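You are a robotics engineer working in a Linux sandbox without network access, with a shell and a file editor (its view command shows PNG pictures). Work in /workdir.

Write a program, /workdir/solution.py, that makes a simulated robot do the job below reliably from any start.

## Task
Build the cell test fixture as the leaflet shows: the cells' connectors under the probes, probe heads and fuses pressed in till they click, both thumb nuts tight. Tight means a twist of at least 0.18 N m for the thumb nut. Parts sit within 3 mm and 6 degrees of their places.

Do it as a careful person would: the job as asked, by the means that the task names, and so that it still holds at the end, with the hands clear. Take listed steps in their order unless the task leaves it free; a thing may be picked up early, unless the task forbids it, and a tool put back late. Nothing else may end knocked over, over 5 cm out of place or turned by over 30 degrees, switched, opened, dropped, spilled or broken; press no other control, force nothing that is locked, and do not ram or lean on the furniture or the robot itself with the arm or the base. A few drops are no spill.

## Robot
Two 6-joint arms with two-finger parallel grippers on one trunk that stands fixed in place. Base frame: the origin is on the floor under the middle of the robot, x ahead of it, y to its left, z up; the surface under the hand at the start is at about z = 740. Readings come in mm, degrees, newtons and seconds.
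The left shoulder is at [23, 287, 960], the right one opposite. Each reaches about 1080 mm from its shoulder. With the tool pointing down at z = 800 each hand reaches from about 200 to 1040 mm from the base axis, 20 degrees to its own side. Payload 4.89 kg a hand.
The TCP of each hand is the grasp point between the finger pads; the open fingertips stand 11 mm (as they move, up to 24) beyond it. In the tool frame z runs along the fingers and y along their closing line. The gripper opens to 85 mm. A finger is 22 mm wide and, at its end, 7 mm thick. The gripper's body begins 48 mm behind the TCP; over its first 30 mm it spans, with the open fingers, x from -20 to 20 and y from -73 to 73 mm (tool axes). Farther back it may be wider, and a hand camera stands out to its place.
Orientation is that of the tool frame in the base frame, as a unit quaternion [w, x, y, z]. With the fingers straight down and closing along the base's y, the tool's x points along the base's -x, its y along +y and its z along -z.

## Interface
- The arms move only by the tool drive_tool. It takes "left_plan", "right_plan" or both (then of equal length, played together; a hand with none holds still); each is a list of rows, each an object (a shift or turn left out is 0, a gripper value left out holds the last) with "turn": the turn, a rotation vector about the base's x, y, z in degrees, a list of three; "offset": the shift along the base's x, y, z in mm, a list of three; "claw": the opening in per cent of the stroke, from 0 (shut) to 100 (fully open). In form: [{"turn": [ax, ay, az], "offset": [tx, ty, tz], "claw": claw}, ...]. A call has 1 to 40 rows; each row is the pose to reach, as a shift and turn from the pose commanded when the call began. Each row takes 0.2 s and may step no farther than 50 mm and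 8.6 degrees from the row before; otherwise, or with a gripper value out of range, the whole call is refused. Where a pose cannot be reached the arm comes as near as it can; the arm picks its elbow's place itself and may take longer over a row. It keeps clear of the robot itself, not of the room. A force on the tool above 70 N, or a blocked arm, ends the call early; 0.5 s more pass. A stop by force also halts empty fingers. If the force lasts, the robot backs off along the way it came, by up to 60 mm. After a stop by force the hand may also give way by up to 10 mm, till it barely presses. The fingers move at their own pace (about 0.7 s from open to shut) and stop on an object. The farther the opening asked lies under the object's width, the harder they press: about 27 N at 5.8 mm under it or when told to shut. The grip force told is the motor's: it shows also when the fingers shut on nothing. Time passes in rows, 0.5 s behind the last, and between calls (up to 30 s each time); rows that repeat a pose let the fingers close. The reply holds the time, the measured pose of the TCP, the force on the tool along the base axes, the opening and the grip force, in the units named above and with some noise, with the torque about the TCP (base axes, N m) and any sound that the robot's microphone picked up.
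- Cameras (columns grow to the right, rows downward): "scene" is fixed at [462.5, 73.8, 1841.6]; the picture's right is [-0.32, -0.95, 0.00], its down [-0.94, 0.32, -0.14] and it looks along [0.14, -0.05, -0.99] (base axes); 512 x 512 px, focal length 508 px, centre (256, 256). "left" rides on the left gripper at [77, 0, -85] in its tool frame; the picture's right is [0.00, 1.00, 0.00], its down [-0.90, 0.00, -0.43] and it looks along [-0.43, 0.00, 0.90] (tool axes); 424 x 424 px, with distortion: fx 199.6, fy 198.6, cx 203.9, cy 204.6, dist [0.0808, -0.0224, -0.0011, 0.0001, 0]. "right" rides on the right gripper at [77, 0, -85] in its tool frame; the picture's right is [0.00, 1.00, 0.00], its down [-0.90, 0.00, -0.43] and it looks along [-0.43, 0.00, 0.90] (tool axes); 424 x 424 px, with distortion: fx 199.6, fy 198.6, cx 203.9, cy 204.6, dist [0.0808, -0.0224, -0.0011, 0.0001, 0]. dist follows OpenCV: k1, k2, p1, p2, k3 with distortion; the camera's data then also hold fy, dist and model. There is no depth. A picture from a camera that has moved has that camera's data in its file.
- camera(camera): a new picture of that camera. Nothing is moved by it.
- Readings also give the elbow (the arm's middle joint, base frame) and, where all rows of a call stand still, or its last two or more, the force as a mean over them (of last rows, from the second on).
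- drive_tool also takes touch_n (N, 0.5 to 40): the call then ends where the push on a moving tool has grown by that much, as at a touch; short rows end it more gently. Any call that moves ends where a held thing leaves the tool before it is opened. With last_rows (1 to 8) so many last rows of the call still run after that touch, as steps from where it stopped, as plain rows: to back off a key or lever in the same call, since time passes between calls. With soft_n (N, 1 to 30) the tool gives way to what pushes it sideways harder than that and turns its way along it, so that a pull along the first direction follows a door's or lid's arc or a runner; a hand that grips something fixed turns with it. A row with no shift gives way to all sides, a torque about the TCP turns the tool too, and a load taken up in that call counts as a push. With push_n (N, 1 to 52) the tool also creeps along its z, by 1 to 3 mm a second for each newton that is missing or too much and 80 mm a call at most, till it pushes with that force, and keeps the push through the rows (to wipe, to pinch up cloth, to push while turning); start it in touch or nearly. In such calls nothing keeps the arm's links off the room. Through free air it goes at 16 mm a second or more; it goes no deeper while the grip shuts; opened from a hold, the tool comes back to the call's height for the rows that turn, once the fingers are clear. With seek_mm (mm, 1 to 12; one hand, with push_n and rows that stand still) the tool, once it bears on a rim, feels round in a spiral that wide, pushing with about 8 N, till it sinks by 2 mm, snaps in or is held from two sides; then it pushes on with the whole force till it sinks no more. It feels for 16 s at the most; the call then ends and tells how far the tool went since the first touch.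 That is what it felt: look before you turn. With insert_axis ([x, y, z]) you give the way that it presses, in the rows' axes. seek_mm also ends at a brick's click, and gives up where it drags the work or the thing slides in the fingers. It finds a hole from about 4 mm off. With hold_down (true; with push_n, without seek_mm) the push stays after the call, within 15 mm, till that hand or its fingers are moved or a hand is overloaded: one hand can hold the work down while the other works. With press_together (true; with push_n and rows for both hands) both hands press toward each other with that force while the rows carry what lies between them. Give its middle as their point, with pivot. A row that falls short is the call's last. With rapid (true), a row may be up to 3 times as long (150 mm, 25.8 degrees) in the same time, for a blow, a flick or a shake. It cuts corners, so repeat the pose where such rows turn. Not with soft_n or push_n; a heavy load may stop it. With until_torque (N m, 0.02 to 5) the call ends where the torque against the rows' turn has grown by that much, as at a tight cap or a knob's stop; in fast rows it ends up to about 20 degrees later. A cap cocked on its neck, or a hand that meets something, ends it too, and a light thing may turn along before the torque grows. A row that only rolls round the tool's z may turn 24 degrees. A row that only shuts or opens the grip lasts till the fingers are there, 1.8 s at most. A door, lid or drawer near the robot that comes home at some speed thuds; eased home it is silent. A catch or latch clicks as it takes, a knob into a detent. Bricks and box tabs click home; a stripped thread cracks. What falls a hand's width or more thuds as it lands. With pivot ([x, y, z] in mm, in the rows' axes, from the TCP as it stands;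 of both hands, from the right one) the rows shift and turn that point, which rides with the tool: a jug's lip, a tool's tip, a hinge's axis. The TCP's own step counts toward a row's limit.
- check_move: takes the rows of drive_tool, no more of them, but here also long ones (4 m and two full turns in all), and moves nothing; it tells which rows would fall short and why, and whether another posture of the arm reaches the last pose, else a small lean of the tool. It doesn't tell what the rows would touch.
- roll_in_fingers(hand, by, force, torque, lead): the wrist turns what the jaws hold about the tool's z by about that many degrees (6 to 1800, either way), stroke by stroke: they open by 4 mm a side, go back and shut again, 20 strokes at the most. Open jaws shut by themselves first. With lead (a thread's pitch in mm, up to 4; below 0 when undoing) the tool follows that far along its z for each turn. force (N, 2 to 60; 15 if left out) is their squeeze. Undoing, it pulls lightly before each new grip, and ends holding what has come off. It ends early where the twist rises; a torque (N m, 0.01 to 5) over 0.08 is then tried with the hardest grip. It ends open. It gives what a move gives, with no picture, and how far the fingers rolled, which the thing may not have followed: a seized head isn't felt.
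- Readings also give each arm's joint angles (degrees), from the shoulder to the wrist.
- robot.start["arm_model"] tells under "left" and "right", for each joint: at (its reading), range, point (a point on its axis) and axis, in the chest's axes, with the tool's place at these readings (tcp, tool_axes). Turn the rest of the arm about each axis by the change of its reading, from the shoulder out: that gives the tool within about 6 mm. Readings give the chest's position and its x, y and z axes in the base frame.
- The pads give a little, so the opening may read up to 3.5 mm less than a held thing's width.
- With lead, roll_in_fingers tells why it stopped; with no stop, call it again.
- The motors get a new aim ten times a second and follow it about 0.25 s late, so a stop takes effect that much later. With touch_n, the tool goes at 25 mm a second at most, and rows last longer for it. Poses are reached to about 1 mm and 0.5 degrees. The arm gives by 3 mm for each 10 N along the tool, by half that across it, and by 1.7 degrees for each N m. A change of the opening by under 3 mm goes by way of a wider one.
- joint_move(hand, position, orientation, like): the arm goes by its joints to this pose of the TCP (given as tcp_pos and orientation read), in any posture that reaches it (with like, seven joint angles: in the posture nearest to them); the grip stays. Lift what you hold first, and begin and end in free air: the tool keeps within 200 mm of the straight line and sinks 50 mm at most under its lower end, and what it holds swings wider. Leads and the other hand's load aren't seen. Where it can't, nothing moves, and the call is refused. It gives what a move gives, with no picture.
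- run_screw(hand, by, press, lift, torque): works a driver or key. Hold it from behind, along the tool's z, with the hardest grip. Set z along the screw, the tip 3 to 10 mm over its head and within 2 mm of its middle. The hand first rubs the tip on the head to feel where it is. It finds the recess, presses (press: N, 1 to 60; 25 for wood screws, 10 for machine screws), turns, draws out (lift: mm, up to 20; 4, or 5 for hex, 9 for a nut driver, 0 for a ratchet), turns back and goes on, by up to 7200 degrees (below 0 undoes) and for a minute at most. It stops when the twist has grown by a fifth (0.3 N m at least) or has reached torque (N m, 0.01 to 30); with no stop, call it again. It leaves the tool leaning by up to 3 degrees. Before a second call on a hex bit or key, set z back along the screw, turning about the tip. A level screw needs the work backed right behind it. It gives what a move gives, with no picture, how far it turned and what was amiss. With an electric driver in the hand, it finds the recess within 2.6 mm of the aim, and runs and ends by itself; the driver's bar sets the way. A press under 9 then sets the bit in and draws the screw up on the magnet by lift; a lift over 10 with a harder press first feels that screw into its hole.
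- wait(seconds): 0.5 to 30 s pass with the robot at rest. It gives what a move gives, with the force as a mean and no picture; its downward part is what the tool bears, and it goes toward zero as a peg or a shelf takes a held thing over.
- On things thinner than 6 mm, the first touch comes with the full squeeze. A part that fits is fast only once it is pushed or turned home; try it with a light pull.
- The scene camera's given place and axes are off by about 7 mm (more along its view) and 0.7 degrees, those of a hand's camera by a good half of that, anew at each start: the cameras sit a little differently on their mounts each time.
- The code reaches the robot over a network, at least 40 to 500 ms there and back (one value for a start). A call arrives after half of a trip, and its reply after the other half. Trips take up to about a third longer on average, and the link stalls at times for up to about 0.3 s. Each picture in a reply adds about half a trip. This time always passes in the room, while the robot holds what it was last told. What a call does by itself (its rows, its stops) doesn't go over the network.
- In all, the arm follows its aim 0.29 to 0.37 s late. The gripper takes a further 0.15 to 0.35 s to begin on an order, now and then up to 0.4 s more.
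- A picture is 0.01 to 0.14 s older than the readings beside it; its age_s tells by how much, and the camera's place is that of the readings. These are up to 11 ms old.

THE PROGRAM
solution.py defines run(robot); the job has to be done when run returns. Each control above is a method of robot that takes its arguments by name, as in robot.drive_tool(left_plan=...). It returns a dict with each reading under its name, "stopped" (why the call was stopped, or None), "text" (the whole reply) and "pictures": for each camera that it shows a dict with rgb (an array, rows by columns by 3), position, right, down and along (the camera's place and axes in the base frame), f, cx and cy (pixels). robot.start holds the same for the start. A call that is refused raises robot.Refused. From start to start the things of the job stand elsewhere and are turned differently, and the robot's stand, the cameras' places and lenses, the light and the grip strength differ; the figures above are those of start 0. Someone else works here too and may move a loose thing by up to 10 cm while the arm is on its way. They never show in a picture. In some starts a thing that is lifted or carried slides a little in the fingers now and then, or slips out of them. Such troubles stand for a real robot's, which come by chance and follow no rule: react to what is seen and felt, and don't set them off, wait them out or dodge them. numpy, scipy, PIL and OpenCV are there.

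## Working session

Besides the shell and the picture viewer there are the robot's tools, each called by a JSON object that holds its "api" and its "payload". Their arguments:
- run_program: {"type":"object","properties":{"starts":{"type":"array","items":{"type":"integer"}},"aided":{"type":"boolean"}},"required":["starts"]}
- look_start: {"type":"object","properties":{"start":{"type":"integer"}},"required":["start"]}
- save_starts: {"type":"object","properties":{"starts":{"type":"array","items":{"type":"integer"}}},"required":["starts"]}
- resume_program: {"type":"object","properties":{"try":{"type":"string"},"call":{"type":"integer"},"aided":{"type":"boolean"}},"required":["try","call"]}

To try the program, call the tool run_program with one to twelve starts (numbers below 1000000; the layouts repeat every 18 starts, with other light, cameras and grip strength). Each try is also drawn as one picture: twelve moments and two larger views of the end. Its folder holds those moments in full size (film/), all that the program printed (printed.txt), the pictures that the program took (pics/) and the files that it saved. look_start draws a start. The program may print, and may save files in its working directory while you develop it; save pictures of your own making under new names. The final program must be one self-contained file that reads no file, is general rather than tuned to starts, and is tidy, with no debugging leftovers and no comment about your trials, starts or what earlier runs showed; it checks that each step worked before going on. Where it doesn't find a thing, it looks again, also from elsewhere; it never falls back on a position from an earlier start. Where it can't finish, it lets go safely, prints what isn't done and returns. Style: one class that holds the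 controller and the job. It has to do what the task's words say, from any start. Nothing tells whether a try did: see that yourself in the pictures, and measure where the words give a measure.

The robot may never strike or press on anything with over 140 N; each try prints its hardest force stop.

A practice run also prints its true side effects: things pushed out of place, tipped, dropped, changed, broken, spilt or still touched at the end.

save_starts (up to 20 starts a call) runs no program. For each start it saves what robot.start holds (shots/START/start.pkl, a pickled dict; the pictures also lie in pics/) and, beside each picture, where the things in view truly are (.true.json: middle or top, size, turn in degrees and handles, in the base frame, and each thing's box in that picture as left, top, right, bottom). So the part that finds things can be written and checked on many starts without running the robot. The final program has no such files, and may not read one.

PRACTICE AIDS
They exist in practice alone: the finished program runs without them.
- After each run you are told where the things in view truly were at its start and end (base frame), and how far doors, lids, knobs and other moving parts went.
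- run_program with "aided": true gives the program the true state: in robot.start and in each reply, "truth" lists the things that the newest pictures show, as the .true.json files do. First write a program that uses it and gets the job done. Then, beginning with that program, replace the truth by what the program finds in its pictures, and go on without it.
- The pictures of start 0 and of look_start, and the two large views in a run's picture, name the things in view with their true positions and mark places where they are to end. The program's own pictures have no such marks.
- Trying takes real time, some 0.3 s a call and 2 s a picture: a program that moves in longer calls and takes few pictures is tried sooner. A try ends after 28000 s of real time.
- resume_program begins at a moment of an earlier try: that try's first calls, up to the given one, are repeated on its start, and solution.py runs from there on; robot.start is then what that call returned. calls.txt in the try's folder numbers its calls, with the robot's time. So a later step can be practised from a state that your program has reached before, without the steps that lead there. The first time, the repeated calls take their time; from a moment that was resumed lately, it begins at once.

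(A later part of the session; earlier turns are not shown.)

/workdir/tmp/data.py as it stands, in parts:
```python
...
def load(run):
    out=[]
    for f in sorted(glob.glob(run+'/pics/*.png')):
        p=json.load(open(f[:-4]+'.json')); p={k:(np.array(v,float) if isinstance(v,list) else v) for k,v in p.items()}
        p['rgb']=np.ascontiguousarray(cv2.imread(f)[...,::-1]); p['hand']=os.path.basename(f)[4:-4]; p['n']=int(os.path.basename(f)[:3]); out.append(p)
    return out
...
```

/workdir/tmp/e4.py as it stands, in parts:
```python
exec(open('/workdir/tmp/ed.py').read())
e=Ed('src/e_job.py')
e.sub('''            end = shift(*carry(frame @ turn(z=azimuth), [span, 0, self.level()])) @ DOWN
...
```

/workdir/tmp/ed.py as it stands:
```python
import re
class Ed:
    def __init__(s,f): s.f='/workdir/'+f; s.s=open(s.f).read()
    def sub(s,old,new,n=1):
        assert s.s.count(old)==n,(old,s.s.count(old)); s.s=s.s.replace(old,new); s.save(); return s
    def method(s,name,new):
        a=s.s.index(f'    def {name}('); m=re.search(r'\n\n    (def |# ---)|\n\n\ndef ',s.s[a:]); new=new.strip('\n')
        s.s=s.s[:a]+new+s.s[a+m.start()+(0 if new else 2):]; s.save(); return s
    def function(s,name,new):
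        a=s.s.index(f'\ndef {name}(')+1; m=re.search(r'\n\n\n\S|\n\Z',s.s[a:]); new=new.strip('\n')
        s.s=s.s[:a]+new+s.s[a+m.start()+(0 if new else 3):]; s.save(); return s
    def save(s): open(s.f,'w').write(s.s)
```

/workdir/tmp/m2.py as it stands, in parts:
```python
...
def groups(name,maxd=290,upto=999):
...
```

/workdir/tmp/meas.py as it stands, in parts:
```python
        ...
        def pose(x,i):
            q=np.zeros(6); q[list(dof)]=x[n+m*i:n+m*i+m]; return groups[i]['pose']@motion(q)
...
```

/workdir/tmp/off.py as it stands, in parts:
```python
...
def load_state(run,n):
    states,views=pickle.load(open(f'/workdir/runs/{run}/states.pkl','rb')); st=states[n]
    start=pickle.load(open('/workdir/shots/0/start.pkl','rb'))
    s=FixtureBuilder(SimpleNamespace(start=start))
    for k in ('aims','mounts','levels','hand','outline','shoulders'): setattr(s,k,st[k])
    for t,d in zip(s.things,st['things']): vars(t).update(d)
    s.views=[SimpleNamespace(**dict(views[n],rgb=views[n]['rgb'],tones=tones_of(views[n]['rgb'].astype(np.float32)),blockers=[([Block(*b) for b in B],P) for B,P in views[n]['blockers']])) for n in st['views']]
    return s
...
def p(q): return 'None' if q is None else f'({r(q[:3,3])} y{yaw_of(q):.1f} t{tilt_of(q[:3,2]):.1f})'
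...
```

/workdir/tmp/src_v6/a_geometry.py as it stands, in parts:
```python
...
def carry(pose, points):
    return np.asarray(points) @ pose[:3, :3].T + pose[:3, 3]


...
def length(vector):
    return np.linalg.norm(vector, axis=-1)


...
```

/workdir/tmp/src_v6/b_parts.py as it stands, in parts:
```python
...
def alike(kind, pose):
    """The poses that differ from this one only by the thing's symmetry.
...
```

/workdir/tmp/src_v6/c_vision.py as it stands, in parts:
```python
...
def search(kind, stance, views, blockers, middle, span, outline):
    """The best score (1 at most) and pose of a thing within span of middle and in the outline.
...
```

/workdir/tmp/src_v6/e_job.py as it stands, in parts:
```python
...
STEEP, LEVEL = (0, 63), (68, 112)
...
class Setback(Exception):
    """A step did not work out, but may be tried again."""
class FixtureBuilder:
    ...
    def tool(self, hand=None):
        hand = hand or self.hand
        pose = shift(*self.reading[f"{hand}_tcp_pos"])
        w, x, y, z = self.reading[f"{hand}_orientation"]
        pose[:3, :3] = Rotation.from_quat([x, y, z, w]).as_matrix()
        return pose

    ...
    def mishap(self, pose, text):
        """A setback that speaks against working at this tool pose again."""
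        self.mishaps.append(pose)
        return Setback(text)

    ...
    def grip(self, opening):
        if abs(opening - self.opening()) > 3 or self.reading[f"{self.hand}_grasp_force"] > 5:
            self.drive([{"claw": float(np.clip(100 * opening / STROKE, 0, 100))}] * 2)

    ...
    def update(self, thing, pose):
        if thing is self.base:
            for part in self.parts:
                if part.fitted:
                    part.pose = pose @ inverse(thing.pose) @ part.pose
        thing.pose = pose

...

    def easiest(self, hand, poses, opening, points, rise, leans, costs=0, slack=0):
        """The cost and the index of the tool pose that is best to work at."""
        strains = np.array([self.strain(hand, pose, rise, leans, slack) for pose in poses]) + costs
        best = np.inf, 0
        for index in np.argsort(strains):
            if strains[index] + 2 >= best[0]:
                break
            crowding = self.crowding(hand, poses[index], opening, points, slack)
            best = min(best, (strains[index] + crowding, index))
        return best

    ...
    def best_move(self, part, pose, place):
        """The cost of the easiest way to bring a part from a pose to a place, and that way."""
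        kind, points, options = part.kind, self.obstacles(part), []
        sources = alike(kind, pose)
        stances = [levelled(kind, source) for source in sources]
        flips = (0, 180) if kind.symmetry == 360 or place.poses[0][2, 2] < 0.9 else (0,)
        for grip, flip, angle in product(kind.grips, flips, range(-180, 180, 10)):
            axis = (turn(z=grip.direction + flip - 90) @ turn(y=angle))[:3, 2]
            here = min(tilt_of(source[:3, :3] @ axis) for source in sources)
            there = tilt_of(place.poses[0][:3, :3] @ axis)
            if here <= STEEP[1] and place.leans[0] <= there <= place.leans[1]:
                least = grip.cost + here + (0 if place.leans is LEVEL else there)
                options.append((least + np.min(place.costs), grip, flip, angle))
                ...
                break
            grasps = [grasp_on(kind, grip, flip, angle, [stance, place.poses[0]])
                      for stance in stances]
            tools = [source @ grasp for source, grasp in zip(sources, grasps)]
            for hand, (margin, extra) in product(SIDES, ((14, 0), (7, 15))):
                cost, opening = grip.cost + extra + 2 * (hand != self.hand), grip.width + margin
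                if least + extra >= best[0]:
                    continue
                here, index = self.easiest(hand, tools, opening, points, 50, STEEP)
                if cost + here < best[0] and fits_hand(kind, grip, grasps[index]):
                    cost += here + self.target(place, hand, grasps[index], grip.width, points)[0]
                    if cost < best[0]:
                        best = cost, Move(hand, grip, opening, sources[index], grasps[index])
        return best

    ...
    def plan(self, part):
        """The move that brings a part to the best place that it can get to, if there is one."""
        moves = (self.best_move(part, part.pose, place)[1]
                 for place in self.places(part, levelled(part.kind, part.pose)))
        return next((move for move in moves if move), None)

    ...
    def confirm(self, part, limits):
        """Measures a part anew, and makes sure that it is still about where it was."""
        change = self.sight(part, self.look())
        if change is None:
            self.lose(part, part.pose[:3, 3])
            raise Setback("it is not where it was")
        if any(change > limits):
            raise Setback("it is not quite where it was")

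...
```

View /workdir/tmp/a.png

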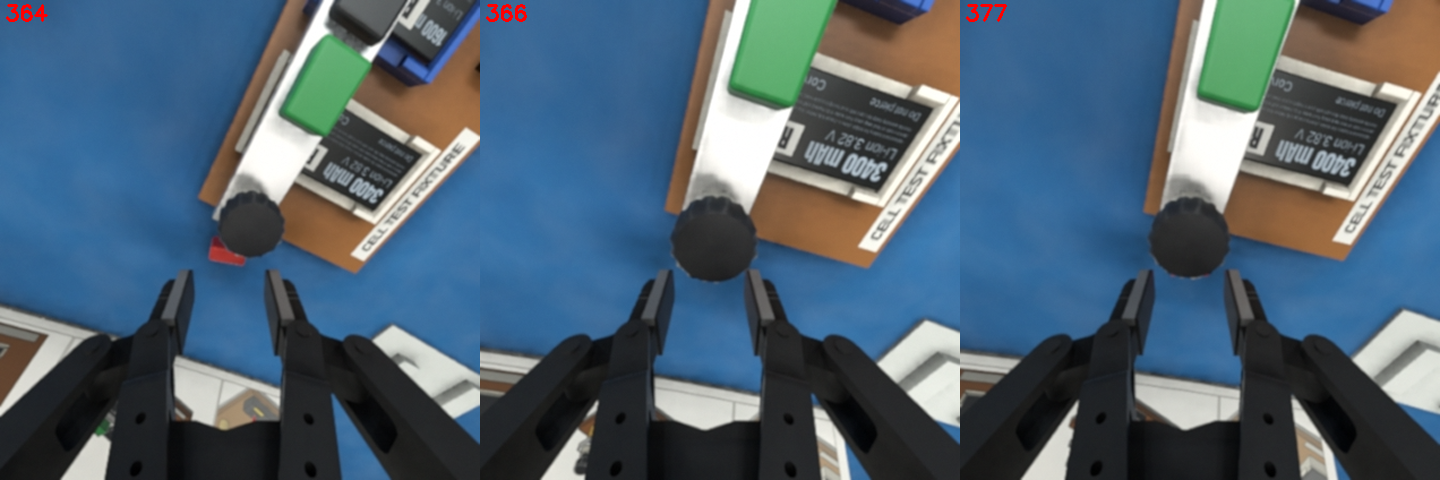

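```bash
cd /workdir && cat > tmp/e5.py <<'EOF'
exec(open('/workdir/tmp/ed.py').read())
e=Ed('src/e_job.py')
e.sub('''    def easiest(self, hand''','''    def blind(self, hand, pose, points):
        """Whether a point hides the spot between the fingertips as the hand comes to a pose."""
        spot = carry(pose, [0, 0, 15])
        sight, offsets = carry(pose, self.cameras[hand][:3, 3] - [0, 0, 25]) - spot, points - spot
        shares = np.clip(offsets @ sight / (sight @ sight), 0.15, 1)
        return any(length(offsets - np.outer(shares, sight)) < 7)

    def easiest(self, hand''')
e.sub('''        sources = alike(kind, pose)
''','''        sources, near = alike(kind, pose), points[length(points - pose[:3, 3]) < 200]
''')
e.sub('''                here, index = self.easiest(hand, tools, opening, points, 50, STEEP)
''','''                blind = [40 * self.blind(hand, tool, near) for tool in tools]
                here, index = self.easiest(hand, tools, opening, points, 50, STEEP, blind)
''')
e.sub('''            raise Setback("it is not where it was")
        if any''','''            raise self.mishap(self.tool(), "it is not where it was")
        if any''')
e.sub("return any(length(offsets - np.outer(shares, sight)) < 7)","return (length(offsets - np.outer(shares, sight)) < 7).any()")
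EOF
python3 tmp/e5.py; cat > tmp/t3.py <<'EOF'
exec(open('/workdir/tmp/off.py').read())
import time,re
for run in sys.argv[1:]:
    states,_=pickle.load(open(f'/workdir/runs/{run}/states.pkl','rb')); log=open(f'/workdir/runs/{run}/log.txt').read()
    s=load_state(run,min(states)); tot=0
    for n in sorted(states)[:24]:
        st=states[n]; s.hand=st['hand']; s.mishaps=[]
        for t,d in zip(s.things,st['things']): vars(t).update(d)
        part=next((q for q in s.parts if not q.fitted),None)
        m=re.search(rf'at #{n} .*\n(  PLAN .*)',log)
        if part is None or part.pose is None or not m: continue
        t=time.time(); a=s.plan(part); tot+=time.time()-t; s.blind=lambda *a: False; b=s.plan(part); del s.blind
        f=lambda m: m and f'{m.hand} {m.grip[:4]} {p(m.source@m.grasp)}'
        if f(a)!=f(b): print(run,n,part.kind.name,f(b),'->',f(a))
    print(run,f'{tot:.0f}s',flush=True)
EOF
python3 tmp/t3.py 025_start79 025_start74 025_start82 2>&1 | tail -20; sed -n 288,301p runs/025_start77/log.txt | cut -c1-140; grep -E "search (sleeve|yellow|red|thumb|bush|probe).* span 640" runs/025_start77/log.txt | head -12 | cut -c1-100
```

```text
025_start79 360 red fuse right (0, 26.200000000000003, 21.4, 0) (697.5,46.2,779.2 y-150.0 t180.0) -> left (0, 26.200000000000003, 21.4, 0) (697.5,46.2,779.2 y30.0 t180.0)
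025_start79 4s
025_start74 20s
025_start82 10s
  LOCATE False None 
  #230 l driv n23 -0.0,0.1,32.2  -> 806.5,-43.0,873.3 F -0.2,-0.5,1.1 T -0.02,-0.02,0.02 w 84.7 0.0 
  #231 l driv n6 -0.0,0.0,7.3  -> 806.7,-43.0,879.7 F -0.6,-0.7,0.6 T -0.01,-0.01,-0.02 w 84.7 0.1 
  #233 l driv n18 -0.1,-0.4,0.2  -> 806.2,-43.4,880.4 F -0.3,0.8,0.1 T 0.00,0.01,-0.01 w 84.7 0.0 
  #235 l driv n18 0.2,-0.2,-0.1  -> 806.6,-43.9,880.2 F 0.3,0.2,-0.5 T 0.01,-0.02,0.00 w 84.7 0.0 
    search sleeve span 170 0.26 (944.0,-103.4,740.1 y0.0 t0.0)
    recognise 2s sup 0.55
  LOCATE True (726.2,127.0,756.3 y78.7 t3.3) err -32.6,-174.8,-1.7 yaw 0.0 tilt 0
  PLAN right (90, 18, 18, 0, 1.5) open 14 lean 0/3 from (726.2,127.0,756.3 y78.7 t3.3) 2s
  #237 l driv n5 -16.9,10.5,139.9  -> 789.3,-32.1,1019.3 F -0.7,-0.1,0.7 T -0.01,0.02,0.01 w 84.7 0.0 
  #238 l driv n20 -359.5,512.7,0.4  -> 430.7,480.6,1019.0 F -0.7,0.6,-0.7 T -0.01,0.04,0.02 w 84.7 0.1 
  #239 r driv n18 296.4,604.9,0.1  -> 724.8,124.0,1020.0 F 0.9,-1.3,0.2 T 0.02,0.02,-0.01 w 85.2 0.0 
  #240 r driv n7 0.9,0.5,-212.9  -> 727.4,127.0,806.0 F -0.2,0.3,0.7 T 0.02,0.00,0.03 w 85.2 0.0 
  #241 r driv n2 claw38  -> 727.3,127.1,806.0 F 0.1,-0.3,-0.2 T -0.01,0.01,-0.01 w 32.0 0.1 
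    search probe head span 640 0.70 (887.1,-1.2,740.1 y94.7 t0.0)
    search probe head span 640 0.66 (635.9,79.4,740.1 y108.3 t0.0)
    search red fuse span 640 0.69 (811.3,15.4,740.1 y150.0 t0.0)
    search yellow fuse span 640 0.69 (951.1,-112.6,740.1 y15.0 t0.0)
    search sleeve span 640 0.46 (612.1,176.6,740.1 y0.0 t0.0)
    search sleeve span 640 0.36 (806.5,-43.9,740.1 y0.0 t0.0)
    search thumb nut span 640 0.85 (666.7,-171.9,740.1 y0.0 t0.0)
    search thumb nut span 640 0.44 (808.9,-43.9,740.1 y0.0 t0.0)
    search bush span 640 0.89 (858.7,-169.5,740.1 y0.0 t0.0)
    search bush span 640 0.87 (678.5,17.8,740.1 y0.0 t0.0)
    search sleeve span 640 0.37 (730.7,-245.3,740.1 y0.0 t0.0)
    search sleeve span 640 0.67 (727.3,-253.1,749.1 y75.0 t90.0)
```

```bash
cd /workdir && sed -n 311,385p runs/025_start77/log.txt | grep -vE "^  #" | cut -c1-140 | head -32; python3 - <<'EOF'
import re,glob
T=[];F=[]
for f in sorted(glob.glob('/workdir/runs/0[12][0-9]_*/log.txt')):
    if f<'/workdir/runs/016': continue
    for m in re.finditer(r'recognise \d+s sup ([\d.]+)\n  LOCATE True .*?\) err (\S+),(\S+),(\S+) ',open(f).read()):
        e=sum(float(x)**2 for x in m.groups()[1:])**.5
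        (T if e<4 else F).append((float(m[1]),round(e),f.split('/')[-2]))
print(len(T),sorted(T)[:8]); print(sorted(F))
EOF
```

```text
!! sleeve: it is not where it was
== sleeve at #244 t=578.5 cpu 101
    search sleeve span 170 0.24 (852.9,58.8,740.0 y0.0 t0.0)
    recognise 5s 
  LOCATE False None 
    search sleeve span 170 0.24 (816.9,12.8,740.0 y0.0 t0.0)
    recognise 7s 
  LOCATE False None 
    search sleeve span 640 0.37 (730.7,-245.3,740.1 y0.0 t0.0)
    search sleeve span 640 0.67 (727.3,-253.1,749.1 y75.0 t90.0)
    search sleeve span 170 0.40 (728.8,-246.6,740.1 y0.0 t0.0)
    recognise 4s 
  LOCATE False None 
    search sleeve span 640 0.27 (958.2,-110.2,740.0 y0.0 t0.0)
    search sleeve span 640 0.26 (822.5,8.9,749.0 y150.0 t90.0)
    search sleeve span 170 0.32 (956.7,-109.7,740.0 y0.0 t0.0)
    recognise 2s sup 0.87
  LOCATE True (957.0,-109.9,740.0 y-4.3 t0.0) err 0.0,0.1,0.0 yaw 0.0 tilt 0
  PLAN right (90, 18, 18, 0, 1.5) open 14 lean 10/10 from (957.0,-109.9,740.0 y25.7 t0.0) 0s
    fit sleeve v307 (957.4,-109.5,740.0 y25.7 t0.0) sup 0.92 d -0.4,0.2,0.1 rot 0.0,-0.0,-0.0 err 0.4,0.5,-0.0 yaw 0.0 tilt 0
    fit sleeve v309 (957.7,-109.5,740.0 y25.7 t0.0) sup 0.90 d -0.3,-0.2,0.1 rot -0.0,-0.0,0.0 err 0.7,0.5,-0.0 yaw 0.0 tilt 0
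    GRIP sleeve v312 (958.0,-110.6,739.9 y25.9 t0.1) sup 0.55 d 0.2,-0.0,0.0 rot 0.0,0.0,-0.0 err 0.0,0.4,-0.1 yaw 0.0 tilt 0
  PLACE base (-90.0,42.5,18.0 y0.0 t0.0) 0s
    HOLD sleeve v316 (722.5,124.9,835.7 y77.8 t0.1) sup 0.88 d 0.1,-0.0,0.0 rot 0.0,-0.0,-0.0 err 0.5,0.9,-0.3 yaw 0.0 tilt 0
    fit base v316 (782.6,204.3,740.0 y77.9 t0.0) sup 0.95 d -0.4,0.5,-0.1 rot -0.0,-0.0,-0.1 err 0.6,0.3,-0.0 yaw -0.1 tilt 0
    HOLD sleeve v318 (722.4,124.5,820.6 y77.7 t0.2) sup 0.91 d 0.1,0.0,0.0 rot -0.0,-0.0,0.0 err -0.6,0.6,-0.4 yaw 0.0 tilt 0
    fit base v318 (782.5,203.5,739.7 y77.9 t0.0) sup 0.97 d 0.8,-0.0,0.1 rot -0.0,-0.0,-0.0 err 0.5,-0.5,-0.3 yaw -0.1 tilt 0
145 [(0.65, 1, '020_start42'), (0.7, 1, '017_start43'), (0.71, 2, '019_start42'), (0.72, 1, '017_start42'), (0.72, 1, '021_start43'), (0.72, 3, '020_start42'), (0.74, 1, '023_start55'), (0.76, 1, '017_start42')]
[(0.55, 178, '025_start77')]
```

```bash
cd /workdir && wc -l src/*.py && cat build.py && grep -n "def recognise" -A75 src/c_vision.py | head -150
```

```text
  216 src/a_geometry.py
  207 src/b_parts.py
  410 src/c_vision.py
   59 src/d_arms.py
  917 src/e_job.py
 1809 total
import sys,glob
src='\n\n'.join(open(f).read() for f in sorted(glob.glob('/workdir/src/*.py')))
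if 'debug' in sys.argv[1:]: src+='\n\n'+open('/workdir/tmp/debug.py').read()
for a in sys.argv[1:]:
    if ':' in a: r,n=a.split(':'); src+=f'\n_RESUME = ({r!r}, {int(n)})\n'
    if a.endswith('.py'): src+='\n'+open('/workdir/tmp/'+a).read()
open('/workdir/solution.py','w').write(src)
387:def recognise(kind, views, known, place, span, guesses):
388-    """The pose of a thing near a place that its tones and edges bear out best, if any does."""
389-    score, middle = pose_scorer(kind, views, known), shift(*kind.middle)
390-    tried, rated = [], [(0, None)]
391-
392-    def rate(start, tilt, bonus):
393-        match = fit(kind, start, views, known, [4, 4, 4, tilt, tilt, 15], (5, 4, 3, 2, 1.5))
394-        if match.support > FAIR and match.count > 50:
395-            bonus -= 0.04 * max(0, unrest(kind, match.pose, known, place[2]) - 2.5)
396-            rated.append((match.count * (match.support + bonus - 0.5)
397-                          + score(match.pose[None])[0] / 20, match.pose))
398-        return match
399-
400-    for pose in (*guesses, *likely_poses(kind, score, place, span)):
401-        for flip in (np.eye(4), ON_TOP, turn(y=180), turn(z=180)):
402-            start = pose @ middle @ flip @ inverse(middle)
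403-            if any(all(apart(kind, start, other) < (3, 8)) for other in tried):
404-                continue
405-            tried.append(start)
406-            match = rate(start, 15, 0)
407-            if match.support < 0.4:
408-                break
409-            rate(levelled(kind, match.pose), 0, 0.06)
410-    return max(rated, key=lambda option: option[0])[1]
```

```bash
cd /workdir && grep -n "def locate" -A60 src/*.py | head -120; grep -n "FAIR\|GOOD" src/*.py
```

```text
src/e_job.py:409:    def locate(self, thing, point, spin=0):
src/e_job.py-410-        """Looks for a thing near a point from three sides, however it lies. Tells if found."""
src/e_job.py-411-        kind, place = thing.kind, self.on_table(point)
src/e_job.py-412-        height = max(100, 1.5 * kind.radius) + abs(spin)
src/e_job.py-413-        pose = shift(*place) @ shift(z=height) @ DOWN
src/e_job.py-414-        self.use(max(self.hands(), key=lambda hand: min(self.arm(pose, hand).spare, 0)))
src/e_job.py-415-        views = self.look_round(place, [(side + spin, height) for side in (-120, 0, 120)])
src/e_job.py-416-        for other in (self.base, self.holder, self.rest):
src/e_job.py-417-            if other is not thing and other.pose is not None:
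src/e_job.py-418-                match = fit(other.kind, other.pose, views, self.blockers(other), [4, 4, 0, 0, 0, 4])
src/e_job.py-419-                if match.support > FAINT and match.count > 300:
src/e_job.py-420-                    self.update(other, match.pose)
src/e_job.py-421-        known = self.blockers(thing)
src/e_job.py-422-        guesses = [search(kind, np.eye(4), views, known, place, 170, self.outline)[1]]
src/e_job.py-423-        if kind.grips:
src/e_job.py-424-            guesses.append(self.base.pose @ thing.seat)
src/e_job.py-425-        pose = recognise(kind, views, known, place, 170, guesses)
src/e_job.py-426-        if pose is not None:
src/e_job.py-427-            self.update(thing, pose)
src/e_job.py-428-        return pose is not None
src/e_job.py-429-
src/e_job.py-430-    def seek(self, thing):
src/e_job.py-431-        """Looks for a thing where it was last, and then all over the table."""
src/e_job.py-432-        if thing.last is not None and any(self.locate(thing, thing.last, spin) for spin in (0, 40)):
src/e_job.py-433-            return
src/e_job.py-434-        self.views = []
src/e_job.py-435-        self.scan(NEAR_VIEWS + FAR_VIEWS)
src/e_job.py-436-        for _ in range(3):
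src/e_job.py-437-            found = [search(thing.kind, rested(thing.kind, stance), self.views,
src/e_job.py-438-                            self.blockers(thing) + self.searched, self.on_table(BENCH_MIDDLE),
src/e_job.py-439-                            BENCH_SPAN, self.outline) for stance in thing.kind.stances]
src/e_job.py-440-            point = self.on_table(max(found, key=lambda option: option[0])[1][:3, 3])
src/e_job.py-441-            if self.locate(thing, point):
src/e_job.py-442-                return
src/e_job.py-443-            self.searched = [*self.searched[-8:], ([disc(0, 0, 200, 0, 1)], shift(*point))]
src/e_job.py-444-        raise Setback("it is not to be found")
src/e_job.py-445-
src/e_job.py-446-    # ------------------------------------------------------------ choosing a grasp and a place
src/e_job.py-447-
src/e_job.py-448-    def strain(self, hand, pose, rise, leans, slack=0):
src/e_job.py-449-        """What a tool pose costs the arm; infinite where it cannot take it and rise from it."""
src/e_job.py-450-        tilt = tilt_of(-pose[:3, 2])
src/e_job.py-451-        outward = leans is LEVEL and pose[1, 2] * SIDES[hand] > 0
src/e_job.py-452-        if outward or not leans[0] <= tilt <= leans[1] + slack or abs(pose[2, 1]) > 0.75:
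src/e_job.py-453-            return np.inf
src/e_job.py-454-        arm = self.arm(pose, hand)
src/e_job.py-455-        spare = min(arm.spare, self.arm(shift(z=rise) @ pose, hand).spare + 6)
src/e_job.py-456-        spin = abs(coordinates(pose, arm.heading)[5] - arm.heading)
src/e_job.py-457-        if spare < -slack or spin > 168 + slack - 0.4 * tilt or tilt > 25 and distance(
src/e_job.py-458-                CAMERA_SHAPE[:1], carry(inverse(pose), arm.joints[1:])) < JOINT_RADIUS + 10 - slack:
src/e_job.py-459-            return np.inf
src/e_job.py-460-        mishaps = sum(length((pose - other)[:3, 3]) < 150 and length(turn_between(pose, other)) < 15
src/e_job.py-461-                      for other in self.mishaps)
src/e_job.py-462-        lean = min(tilt, abs(90 - tilt)) if leans is LEVEL else tilt
src/e_job.py-463-        return lean + (spin / 60) ** 2 + max(0, 30 - spare) / 4 + 40 * mishaps
src/e_job.py-464-
src/e_job.py-465-    def crowding(self, hand, pose, opening, points, slack):
src/e_job.py-466-        """What the things round a tool pose cost; infinite where one or the table is in the way."""
src/e_job.py-467-        gap = np.inf
src/e_job.py-468-        if lowest_of_hand(pose, opening) < self.level() - 1 - slack:
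src/e_job.py-469-            return gap
src/c_vision.py:13:FAINT, FAIR, CLEAR = 0.45, 0.55, 0.75
src/c_vision.py:394:        if match.support > FAIR and match.count > 50:
src/e_job.py:389:        for span, enough in ((20, CLEAR), (130, FAIR)):
src/e_job.py:397:        if best.support < (FAINT if all(change < (3, 6)) else FAIR + 0.05):
src/e_job.py:634:            part=part, kind=kind, pose=inverse(tool) @ match.pose if match.support > FAIR else pose,
src/e_job.py:650:        if moved > 2 and best.support > max(FAIR, still.support + 0.15):
src/e_job.py:867:        return match.support > FAIR and any(apart(part.kind, part.pose, match.pose) > (2.5, 5))
```

```bash
cd /workdir && cat src/a_geometry.py src/b_parts.py
```

```text
"""Builds the cell test fixture with two arms, guided by their hand cameras and force readings.

Lengths are in mm and angles in degrees. A pose is a 4 x 4 matrix. A thing's own frame has its
origin in the middle of its underside.
"""
import re
from collections import namedtuple
from functools import cache
from itertools import chain, islice, product
from types import SimpleNamespace

import cv2
import numpy as np
from scipy.ndimage import map_coordinates
from scipy.spatial.transform import Rotation

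# ---------------------------------------------------------------- poses


def shift(x=0.0, y=0.0, z=0.0):
    pose = np.eye(4)
    pose[:3, 3] = x, y, z
    return pose


def turn(x=0.0, y=0.0, z=0.0):
    pose = np.eye(4)
    pose[:3, :3] = cv2.Rodrigues(np.radians([x, y, z], dtype=float))[0]
    return pose


def motion(values):
    return shift(*values[:3]) @ turn(*values[3:6])


def inverse(pose):
    return np.linalg.inv(pose)


def carry(pose, points):
    return np.asarray(points) @ pose[:3, :3].T + pose[:3, 3]


def turn_between(start, end):
    return Rotation.from_matrix(end[:3, :3] @ start[:3, :3].T).as_rotvec(degrees=True)


def between(start, end, share):
    pose = turn(*share * turn_between(start, end)) @ start
    pose[:3, 3] = start[:3, 3] + share * (end - start)[:3, 3]
    return pose


def yaw_of(pose):
    return np.degrees(np.arctan2(pose[1, 0], pose[0, 0]))


def tilt_of(axis):
    return np.degrees(np.arccos(np.clip(axis[2], -1, 1)))


def length(vector):
    return np.linalg.norm(vector, axis=-1)


def wrapped(angle):
    return (angle + 180.0) % 360.0 - 180.0


# ---------------------------------------------------------------- shapes
# A shape is a list of upright blocks. A block with no height is a mark on a surface.

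Block = namedtuple("Block", "round x y wide deep foot top tone")


def box(x, y, wide, deep, foot, top, tone=None):
    return Block(False, x, y, wide, deep, foot, top, tone)


def disc(x, y, across, foot, top, tone=None):
    return Block(True, x, y, across, across, foot, top, tone)


def solids(blocks):
    return [block for block in blocks if block.top > block.foot]


def skin(block, step):
    """Points all over a block's surface, at most step apart."""
    size = np.array([block.wide, block.deep, block.top - block.foot])
    counts = np.maximum(np.ceil(size / step).astype(int) + 1, [5, 5, 2] if block.round else 2)
    unit = np.array(list(product(*(np.linspace(-1, 1, count) for count in counts))))
    unit = unit[np.abs(unit).max(1) == 1]
    if block.round:
        flat = unit[:, :2]
        flat *= (np.abs(flat).max(1) / np.maximum(length(flat), 1e-9))[:, None]
    return unit * size / 2 + [block.x, block.y, (block.top + block.foot) / 2]


def facets(blocks, step):
    """Patches all over a shape's surface: their middles, their areas as normals, their tones."""
    points, areas = [], []
    for block in solids(blocks):
        size = np.array([block.wide, block.deep, block.top - block.foot])
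        counts = np.ceil(size / step).astype(int)
        for axis, sign in product(range(3), (1, -1)):
            ranges = [[sign] if index == axis else (2 * np.arange(count) + 1) / count - 1
                      for index, count in enumerate(counts)]
            unit = np.array(list(product(*ranges)))
            normals = np.tile(sign * np.eye(3)[axis], (len(unit), 1))
            if block.round:
                flat = unit[:, :2]
                flat *= (np.abs(flat).max(1) / np.maximum(length(flat), 1e-9))[:, None]
                normals = np.pi / 4 * (normals if axis == 2 else unit * [1, 1, 0])
            points.append(unit * size / 2 + [block.x, block.y, (block.top + block.foot) / 2])
            areas.append(normals * size.prod() / size[axis] / len(unit))
    points, areas = np.concatenate(points), np.concatenate(areas)
    outer = gaps_to(blocks, points + 0.1 * areas / length(areas)[:, None]) > 0
    tones = np.full(len(points), None)
    for block in blocks:
        tones[gaps_to([block._replace(top=block.top + 0.01)], points) < 0.02] = block.tone
    return points[outer], areas[outer], tones[outer]


@cache
def hull(block):
    return skin(block, 60)


def gaps_to(blocks, points):
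    """How far each point is from a shape; below zero where it lies inside."""
    gaps = np.full(len(points), np.inf)
    for block in solids(blocks):
        half = np.array([block.wide, block.deep, block.top - block.foot]) / 2
        offset = np.abs(points - [block.x, block.y, (block.top + block.foot) / 2])
        if block.round:
            offset[:, 0], offset[:, 1] = length(offset[:, :2]), 0
        beyond = offset - half
        gaps = np.minimum(gaps, length(np.maximum(beyond, 0)) + np.minimum(beyond.max(1), 0))
    return gaps


def distance(blocks, points):
    return gaps_to(blocks, points).min() if len(points) else np.inf


def joined(pairs):
    return tuple(np.concatenate(column) for column in zip(*pairs))


def line(start, end, step):
    """Points along a straight edge, clear of its ends, and the way that it runs at each."""
    span = length(end - start)
    count = max(1, int((span - 1.5) / step))
    share = (0.75 + (np.arange(count) + 0.5) / count * (span - 1.5)) / span
    return start + share[:, None] * (end - start), np.tile((end - start) / span, (count, 1))


def rim(block, z, step):
    """Points round a block at height z, and the way that the edge runs at each."""
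    a, b = block.wide / 2, block.deep / 2
    if block.round:
        angle = np.linspace(0, 2 * np.pi, max(12, int(2 * np.pi * a / step)), endpoint=False)
        flat = a * np.c_[np.cos(angle), np.sin(angle)]
        ways = np.c_[-np.sin(angle), np.cos(angle), 0 * angle]
        return np.c_[flat + [block.x, block.y], 0 * angle + z], ways
    corners = np.array([[-a, -b, 0], [a, -b, 0], [a, b, 0], [-a, b, 0]]) + [block.x, block.y, z]
    return joined(line(p, q, step) for p, q in zip(corners, np.roll(corners, -1, 0)))


def hidden(points, eye, blocks, margin):
    """Which points lie behind one of the blocks, these grown by margin, as seen from eye."""
    ray = eye - points
    ray[np.abs(ray) < 1e-9] = 1e-9
    result = np.zeros(len(points), bool)
    for block in solids(blocks):
        half = np.array([block.wide, block.deep, block.top - block.foot]) / 2 + margin
        start = points - [block.x, block.y, (block.top + block.foot) / 2]
        one, two = (-half - start) / ray, (half - start) / ray
        enter, leave = np.minimum(one, two), np.maximum(one, two)
        if block.round:
            square = (ray[:, :2] ** 2).sum(1)
            middle = -(ray[:, :2] * start[:, :2]).sum(1) / square
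            inside = middle ** 2 - ((start[:, :2] ** 2).sum(1) - half[0] ** 2) / square
            span = np.sign(inside) * np.sqrt(np.abs(inside))
            enter[:, :2], leave[:, :2] = (middle - span)[:, None], (middle + span)[:, None]
        result |= np.maximum(enter.max(1), 0) < np.minimum(leave.min(1), 1)
    return result


def face_edges(blocks, eye, step):
    """The edges round those level faces of a shape that are turned toward eye."""
    return joined(rim(block, block.top if eye[2] > 0 else block.foot, step) for block in blocks)


def outline_edges(blocks, eye, step):
    """The edges that bound a shape as seen from eye, and those of its marks."""
    found = []
    for block in solids(blocks):
        found += [rim(block, block.top, step), rim(block, block.foot, step)]
        if block.round:
            away = eye[:2] - [block.x, block.y]
            spread = np.arccos(min(1.0, block.wide / 2 / max(length(away), 1e-6)))
            angle = np.arctan2(away[1], away[0]) + np.array([spread, -spread])
            uprights = block.wide / 2 * np.c_[np.cos(angle), np.sin(angle)]
        else:
            uprights = np.array(list(product((-0.5, 0.5), repeat=2))) * [block.wide, block.deep]
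        for x, y in uprights + [block.x, block.y]:
            found.append(line(np.array([x, y, block.foot]), np.array([x, y, block.top]), step))
    points, ways = joined(found)
    aside = np.cross(points - eye, ways)
    aside *= 0.2 / np.maximum(length(aside), 1e-9)[:, None]
    inner = [hidden(eye + 2 * (points + side * aside - eye), eye, blocks, 0) for side in (1, -1)]
    bounding = ~(inner[0] & inner[1])
    marks = [rim(block, block.top, step) for block in blocks if block.top == block.foot]
    return joined([(points[bounding], ways[bounding]), *marks])
# ---------------------------------------------------------------- the fixture and its parts

PLATE = 18.0
POST_X, POST_Y, POST_TOP = 90.0, 42.5, 72.0
WINDOW_X = 34.0
SOCKET_XS, SOCKET_Y, SOCKET_TOP = (40.0, 82.0), -44.5, 33.0
NEST_FLOOR = 9.0
HEAD_POCKETS, FUSE_POCKETS = (-75, 25), (-25, 75)
CELL_REST_X, CELL_REST_TOP = 43.0, 14.0
SIGNS = (1, -1)
STROKE = 85.0
ON_END, ON_FACE, ON_TOP = turn(y=90), turn(x=90), turn(x=180)

# A way to hold a part: the direction that the fingers close along, the width there, the height of
# the grip, how far it lies from the part's middle, how low the fingertips may go, what it costs.
Grip = namedtuple("Grip", "direction width z along low cost", defaults=(0, 1.5, 0))


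def spread_out(grip, *distances):
    """A grip, and the same at these distances to either side of it."""
    return [grip] + [grip._replace(along=side * along, cost=along / 3)
                     for along in distances for side in SIGNS]


def shallow(grips):
    """These grips, and the same with the fingertips held higher."""
    return grips + [grip._replace(low=grip.low + 3.5, cost=grip.cost + 10) for grip in grips]


def make_kind(name, blocks, symmetry, grips=(), falls=(), by_outline=False, reversible=False):
    """A kind of thing.

    symmetry: the turn after which it looks the same, 0 if it is round.
    falls: the turns that take it from upright to the other stances in which it can rest.
    by_outline: whether its flanks look like its top, so that only its outline can be measured.
    reversible: whether either end may be its top.
    """
    step = max(6.0, max(block.deep for block in blocks) / 20)
    body = np.concatenate([skin(block, step) for block in solids(blocks)])
    body = body[gaps_to(blocks, body) > -1]
    return SimpleNamespace(
        name=name, blocks=blocks, symmetry=symmetry, grips=grips, stances=(np.eye(4), *falls),
        by_outline=by_outline, reversible=reversible, body=body, height=body[:, 2].max(),
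        middle=np.array([0, 0, body[:, 2].mean()]), radius=length(body[:, :2]).max())


def nest_kind(name, deep, hole_y, tone):
    wide, wall, corner, top = 48.5, 3.2, 17, 14.4
    blocks = [box(0, 0, wide, deep, 0, NEST_FLOOR, tone)]
    for end in SIGNS:
        blocks += [box(0, end * (deep - wall) / 2, wide, wall, NEST_FLOOR, top, tone),
                   *(disc(0, end * hole_y, 6.8, z, z) for z in (0, NEST_FLOOR))]
        blocks += [box(side * (wide - wall) / 2, end * (deep - corner) / 2, wall, corner,
                       NEST_FLOOR, top, tone) for side in SIGNS]
    grips = spread_out(Grip(0, wide, 4.5), deep / 2 - 12)
    if deep < STROKE - 14:
        grips.append(Grip(90, deep, 4.5, cost=10))
    return make_kind(name, blocks, 180, shallow(grips), [ON_TOP])


def cell_kind(name, long, wide):
    flap, top = 15.0, 4.9
    blocks = [box(-flap / 2, 0, long - flap, wide, 0, top, "foil"),
              box((long - flap) / 2, 0, flap, wide - 0.8, 0.5, 3.1, "foil"),
              box(long / 2 - 28.3, 8.0, 21.3, 13.2, top, top, "label"),
              box(long / 2 - 10.4, -11.2, 4.4, 7.3, top, top, "brass")]
    grips = spread_out(Grip(90, wide + 0.6, 1.6, low=-0.6), long / 2 - flap - 2)
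    return make_kind(name, blocks, 360, grips, [ON_TOP], by_outline=True)


def ring_kind(name, across, height, grip_z, tone, hole_tone, by_outline):
    blocks = [disc(0, 0, across, 0, height, tone),
              *(disc(0, 0, 8.6, z, z, hole_tone) for z in (0, height))]
    return make_kind(name, blocks, 0, [Grip(90, across, grip_z)], [ON_END], by_outline, True)


def plug_kind(name, blocks):
    cap = blocks[0]
    grips = [Grip(90, cap.deep + 0.6, cap.top - 8, low=cap.foot),
             Grip(0, cap.wide + 0.6, cap.top - 8, low=cap.foot, cost=5)]
    return make_kind(name, blocks, 180, grips, [ON_END, ON_FACE, ON_TOP], by_outline=True)


BASE = make_kind("base", [
    box(0, 0, 219.6, 134.7, 0, PLATE, "brown"),
    box(-50, -58.5, 95.6, 12.3, PLATE, PLATE, "white"),
    box(61, -47.5, 86, 30, PLATE, SOCKET_TOP, "dark"),
    *(box(x, SOCKET_Y, 20.8, 8.8, SOCKET_TOP, SOCKET_TOP) for x in SOCKET_XS),
    *(box(x, -58.1, 24.2, 8.3, SOCKET_TOP, SOCKET_TOP, tone)
      for x, tone in zip(SOCKET_XS, ("red", "yellow"))),
    *(disc(side * POST_X, POST_Y, 4, PLATE, POST_TOP) for side in SIGNS),
    *(disc(x, y, 3, PLATE, 24.7)
      for x, y in ((-45, 39.5), (-45, -20.5), (22.6, 39.5), (22.6, 9.5))),
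], 360)
LONG_NEST = nest_kind("long nest", 99.3, 30, "white")
SHORT_NEST = nest_kind("short nest", 69.4, 15, "violet")
LONG_CELL = cell_kind("long cell", 86.7, 36.4)
SHORT_CELL = cell_kind("short cell", 56.8, 37.3)
SLEEVE = ring_kind("sleeve", 18, 26, 18, "brass", "bore", by_outline=True)
BUSH = ring_kind("bush", 22, 10, 5, "white", "gap", by_outline=False)
BAR = make_kind("bar", [
    box(0, 0, 208, 27.9, 0, 10, "white"), box(0, 0, 24.8, 21.5, 10, 17.4, "dark"),
    *(disc(side * POST_X, 0, 9.4, z, z) for side in SIGNS for z in (0, 10)),
    *(box(side * WINDOW_X, 0, 18.8, 14.9, z, z, "gap") for side in SIGNS for z in (0, 10)),
], 180, [*shallow(spread_out(Grip(90, 28, 5), 30, 60)), Grip(0, 25, 14, low=11.5, cost=15)],
    [ON_TOP])
HEAD = plug_kind("probe head", [
    box(0, 0, 25, 19.2, 23.3, 37.6, "green"), box(0, 0, 15.8, 11.8, 7.8, 23.3, "green"),
    box(0, 0, 6, 2, 0, 7.8)])
RED_FUSE, YELLOW_FUSE = (
    plug_kind(f"{tone} fuse", [box(0, 0, 25.6, 11.7, 13.9, 29.4, tone),
                               box(0, 0, 18.2, 5.9, 2.1, 13.9, tone), box(0, 0, 15, 2, 0, 2.1)])
    for tone in ("red", "yellow"))
NUT = make_kind("thumb nut", [disc(0, 0, 27.2, 10, 19.6, "dark"), disc(0, 0, 17.3, 0, 10, "dark")],
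                0, [Grip(90, 28, 15)], [ON_END, ON_TOP], by_outline=True)
HOLDER = make_kind("parts holder", [
    box(0, 0, 210, 44, 0, 26, "white"),
    *(box(x, 0, 19.5, 15.4, 26, 26, "gap") for x in HEAD_POCKETS),
    *(box(x, 0, 21.4, 9.6, 26, 26, "gap") for x in FUSE_POCKETS),
], 360)
CELL_REST = make_kind("cell rest", [
    box(0, 0, 170, 100, 0, 4, "white"),
    box(CELL_REST_X, 0, 22, 80, 4, CELL_REST_TOP, "white"),
    box(-CELL_REST_X, 0, 22, 52, 4, CELL_REST_TOP, "white"),
    box(CELL_REST_X, 0, 37, 88, CELL_REST_TOP, CELL_REST_TOP, "foil"),
    box(-CELL_REST_X, 0, 38, 58, CELL_REST_TOP, CELL_REST_TOP, "foil"),
], 360)
LEAFLET = make_kind("leaflet", [
    box(40, 0, 80, 420, 0, 0, "paper"), box(45, -135, 50, 90, 0, 0, "brown"),
    box(100, 0, 40, 440, 0, 0, "any"),
    *(box((193 + x) / 2, 0, 193 - x, 420, x * 1.73, x * 1.73 + 26.5) for x in np.arange(10) * 15.3),
], 360)


def is_large(kind):
    return kind.radius > 25


def alike(kind, pose):
    """The poses that differ from this one only by the thing's symmetry.

    Of a round thing that does not stand upright, the first has its y axis level.
    """
    if not kind.symmetry and abs(pose[2, 2]) < 0.99:
        pose = pose @ turn(z=np.degrees(np.arctan2(pose[2, 1], pose[2, 0])))
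    ends = [pose, pose @ shift(z=kind.height) @ ON_TOP] if kind.reversible else [pose]
    return [end @ turn(z=yaw) for end in ends for yaw in range(0, 360, kind.symmetry or 30)]


def nearest(kind, pose, other):
    """Of the poses alike to one, that which is turned least from the other."""
    return max(alike(kind, pose), key=lambda pose: np.trace(pose[:3, :3].T @ other[:3, :3]))


def apart(kind, one, two):
    """By how much a thing is shifted and turned between two poses, its symmetry aside."""
    two = nearest(kind, two, one)
    angle = length(turn_between(one, two)) if kind.symmetry else tilt_of(two[:3, 2] @ one[:3, :3])
    return np.array([length(carry(one, kind.middle) - carry(two, kind.middle)), angle])


def rested(kind, pose):
    """The pose, shifted so that the thing stands on the level z = 0, over the origin."""
    return shift(*-carry(pose, kind.middle)[:2], -carry(pose, kind.body)[:, 2].min()) @ pose


def levelled(kind, pose):
    """The pose with the thing tipped, about its middle, into the stance that is nearest to it."""
    ups = [(stance @ other)[2, :3] for stance in kind.stances for other in alike(kind, np.eye(4))]
    if not kind.symmetry:
        ups.append(pose[2, :3] * [1, 1, 0] / max(length(pose[2, :2]), 1e-9))
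    up = pose[:3, :3] @ max(ups, key=lambda up: up @ pose[2, :3])
    axis, middle = np.cross(up, [0, 0, 1]), shift(*carry(pose, kind.middle))
    return middle @ turn(*axis * tilt_of(up) / max(length(axis), 1e-9)) @ inverse(middle) @ pose


# ---------------------------------------------------------------- the hands

DOWN = turn(y=180)
PAD_HALF = 11.0


def fingertip(opening):
    """How far the fingertips stand beyond the TCP at this opening."""
    return np.interp(opening, [0, 12, 28, 48, 66, 85], [23.8, 24.2, 23.8, 21.1, 17.2, 10.6])


def hand_shape(opening):
    """The gripper in its tool frame, without the camera."""
    tip, half = fingertip(opening), opening / 2
    blocks = [disc(0, 0, 76, -135, -68)]
    for side in SIGNS:
        for wide, inner, outer, start, end in (
                (22, half, half + 7.5, 0, 19), (22, half, half + 13, 19, 38),
                (28, half, half + 22, 36, 44), (28, half, half + 31, 44, 62),
                (40, half - 4, half + 12, 40, 62), (40, 0, half / 2 + 45, 62, 100)):
            blocks.append(box(0, side * (inner + outer) / 2, wide, outer - inner,
                              tip - end, tip - start))
    return blocks


def lowest_of_hand(pose, opening):
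    return min(carry(pose, hull(block))[:, 2].min() for block in hand_shape(opening))


CAMERA_SHAPE = [box(66, 0, 76, 50, -125, -68), disc(0, 0, 100, -290, -130)]
CAMERA_CORNERS = np.concatenate([hull(block) for block in CAMERA_SHAPE])
```

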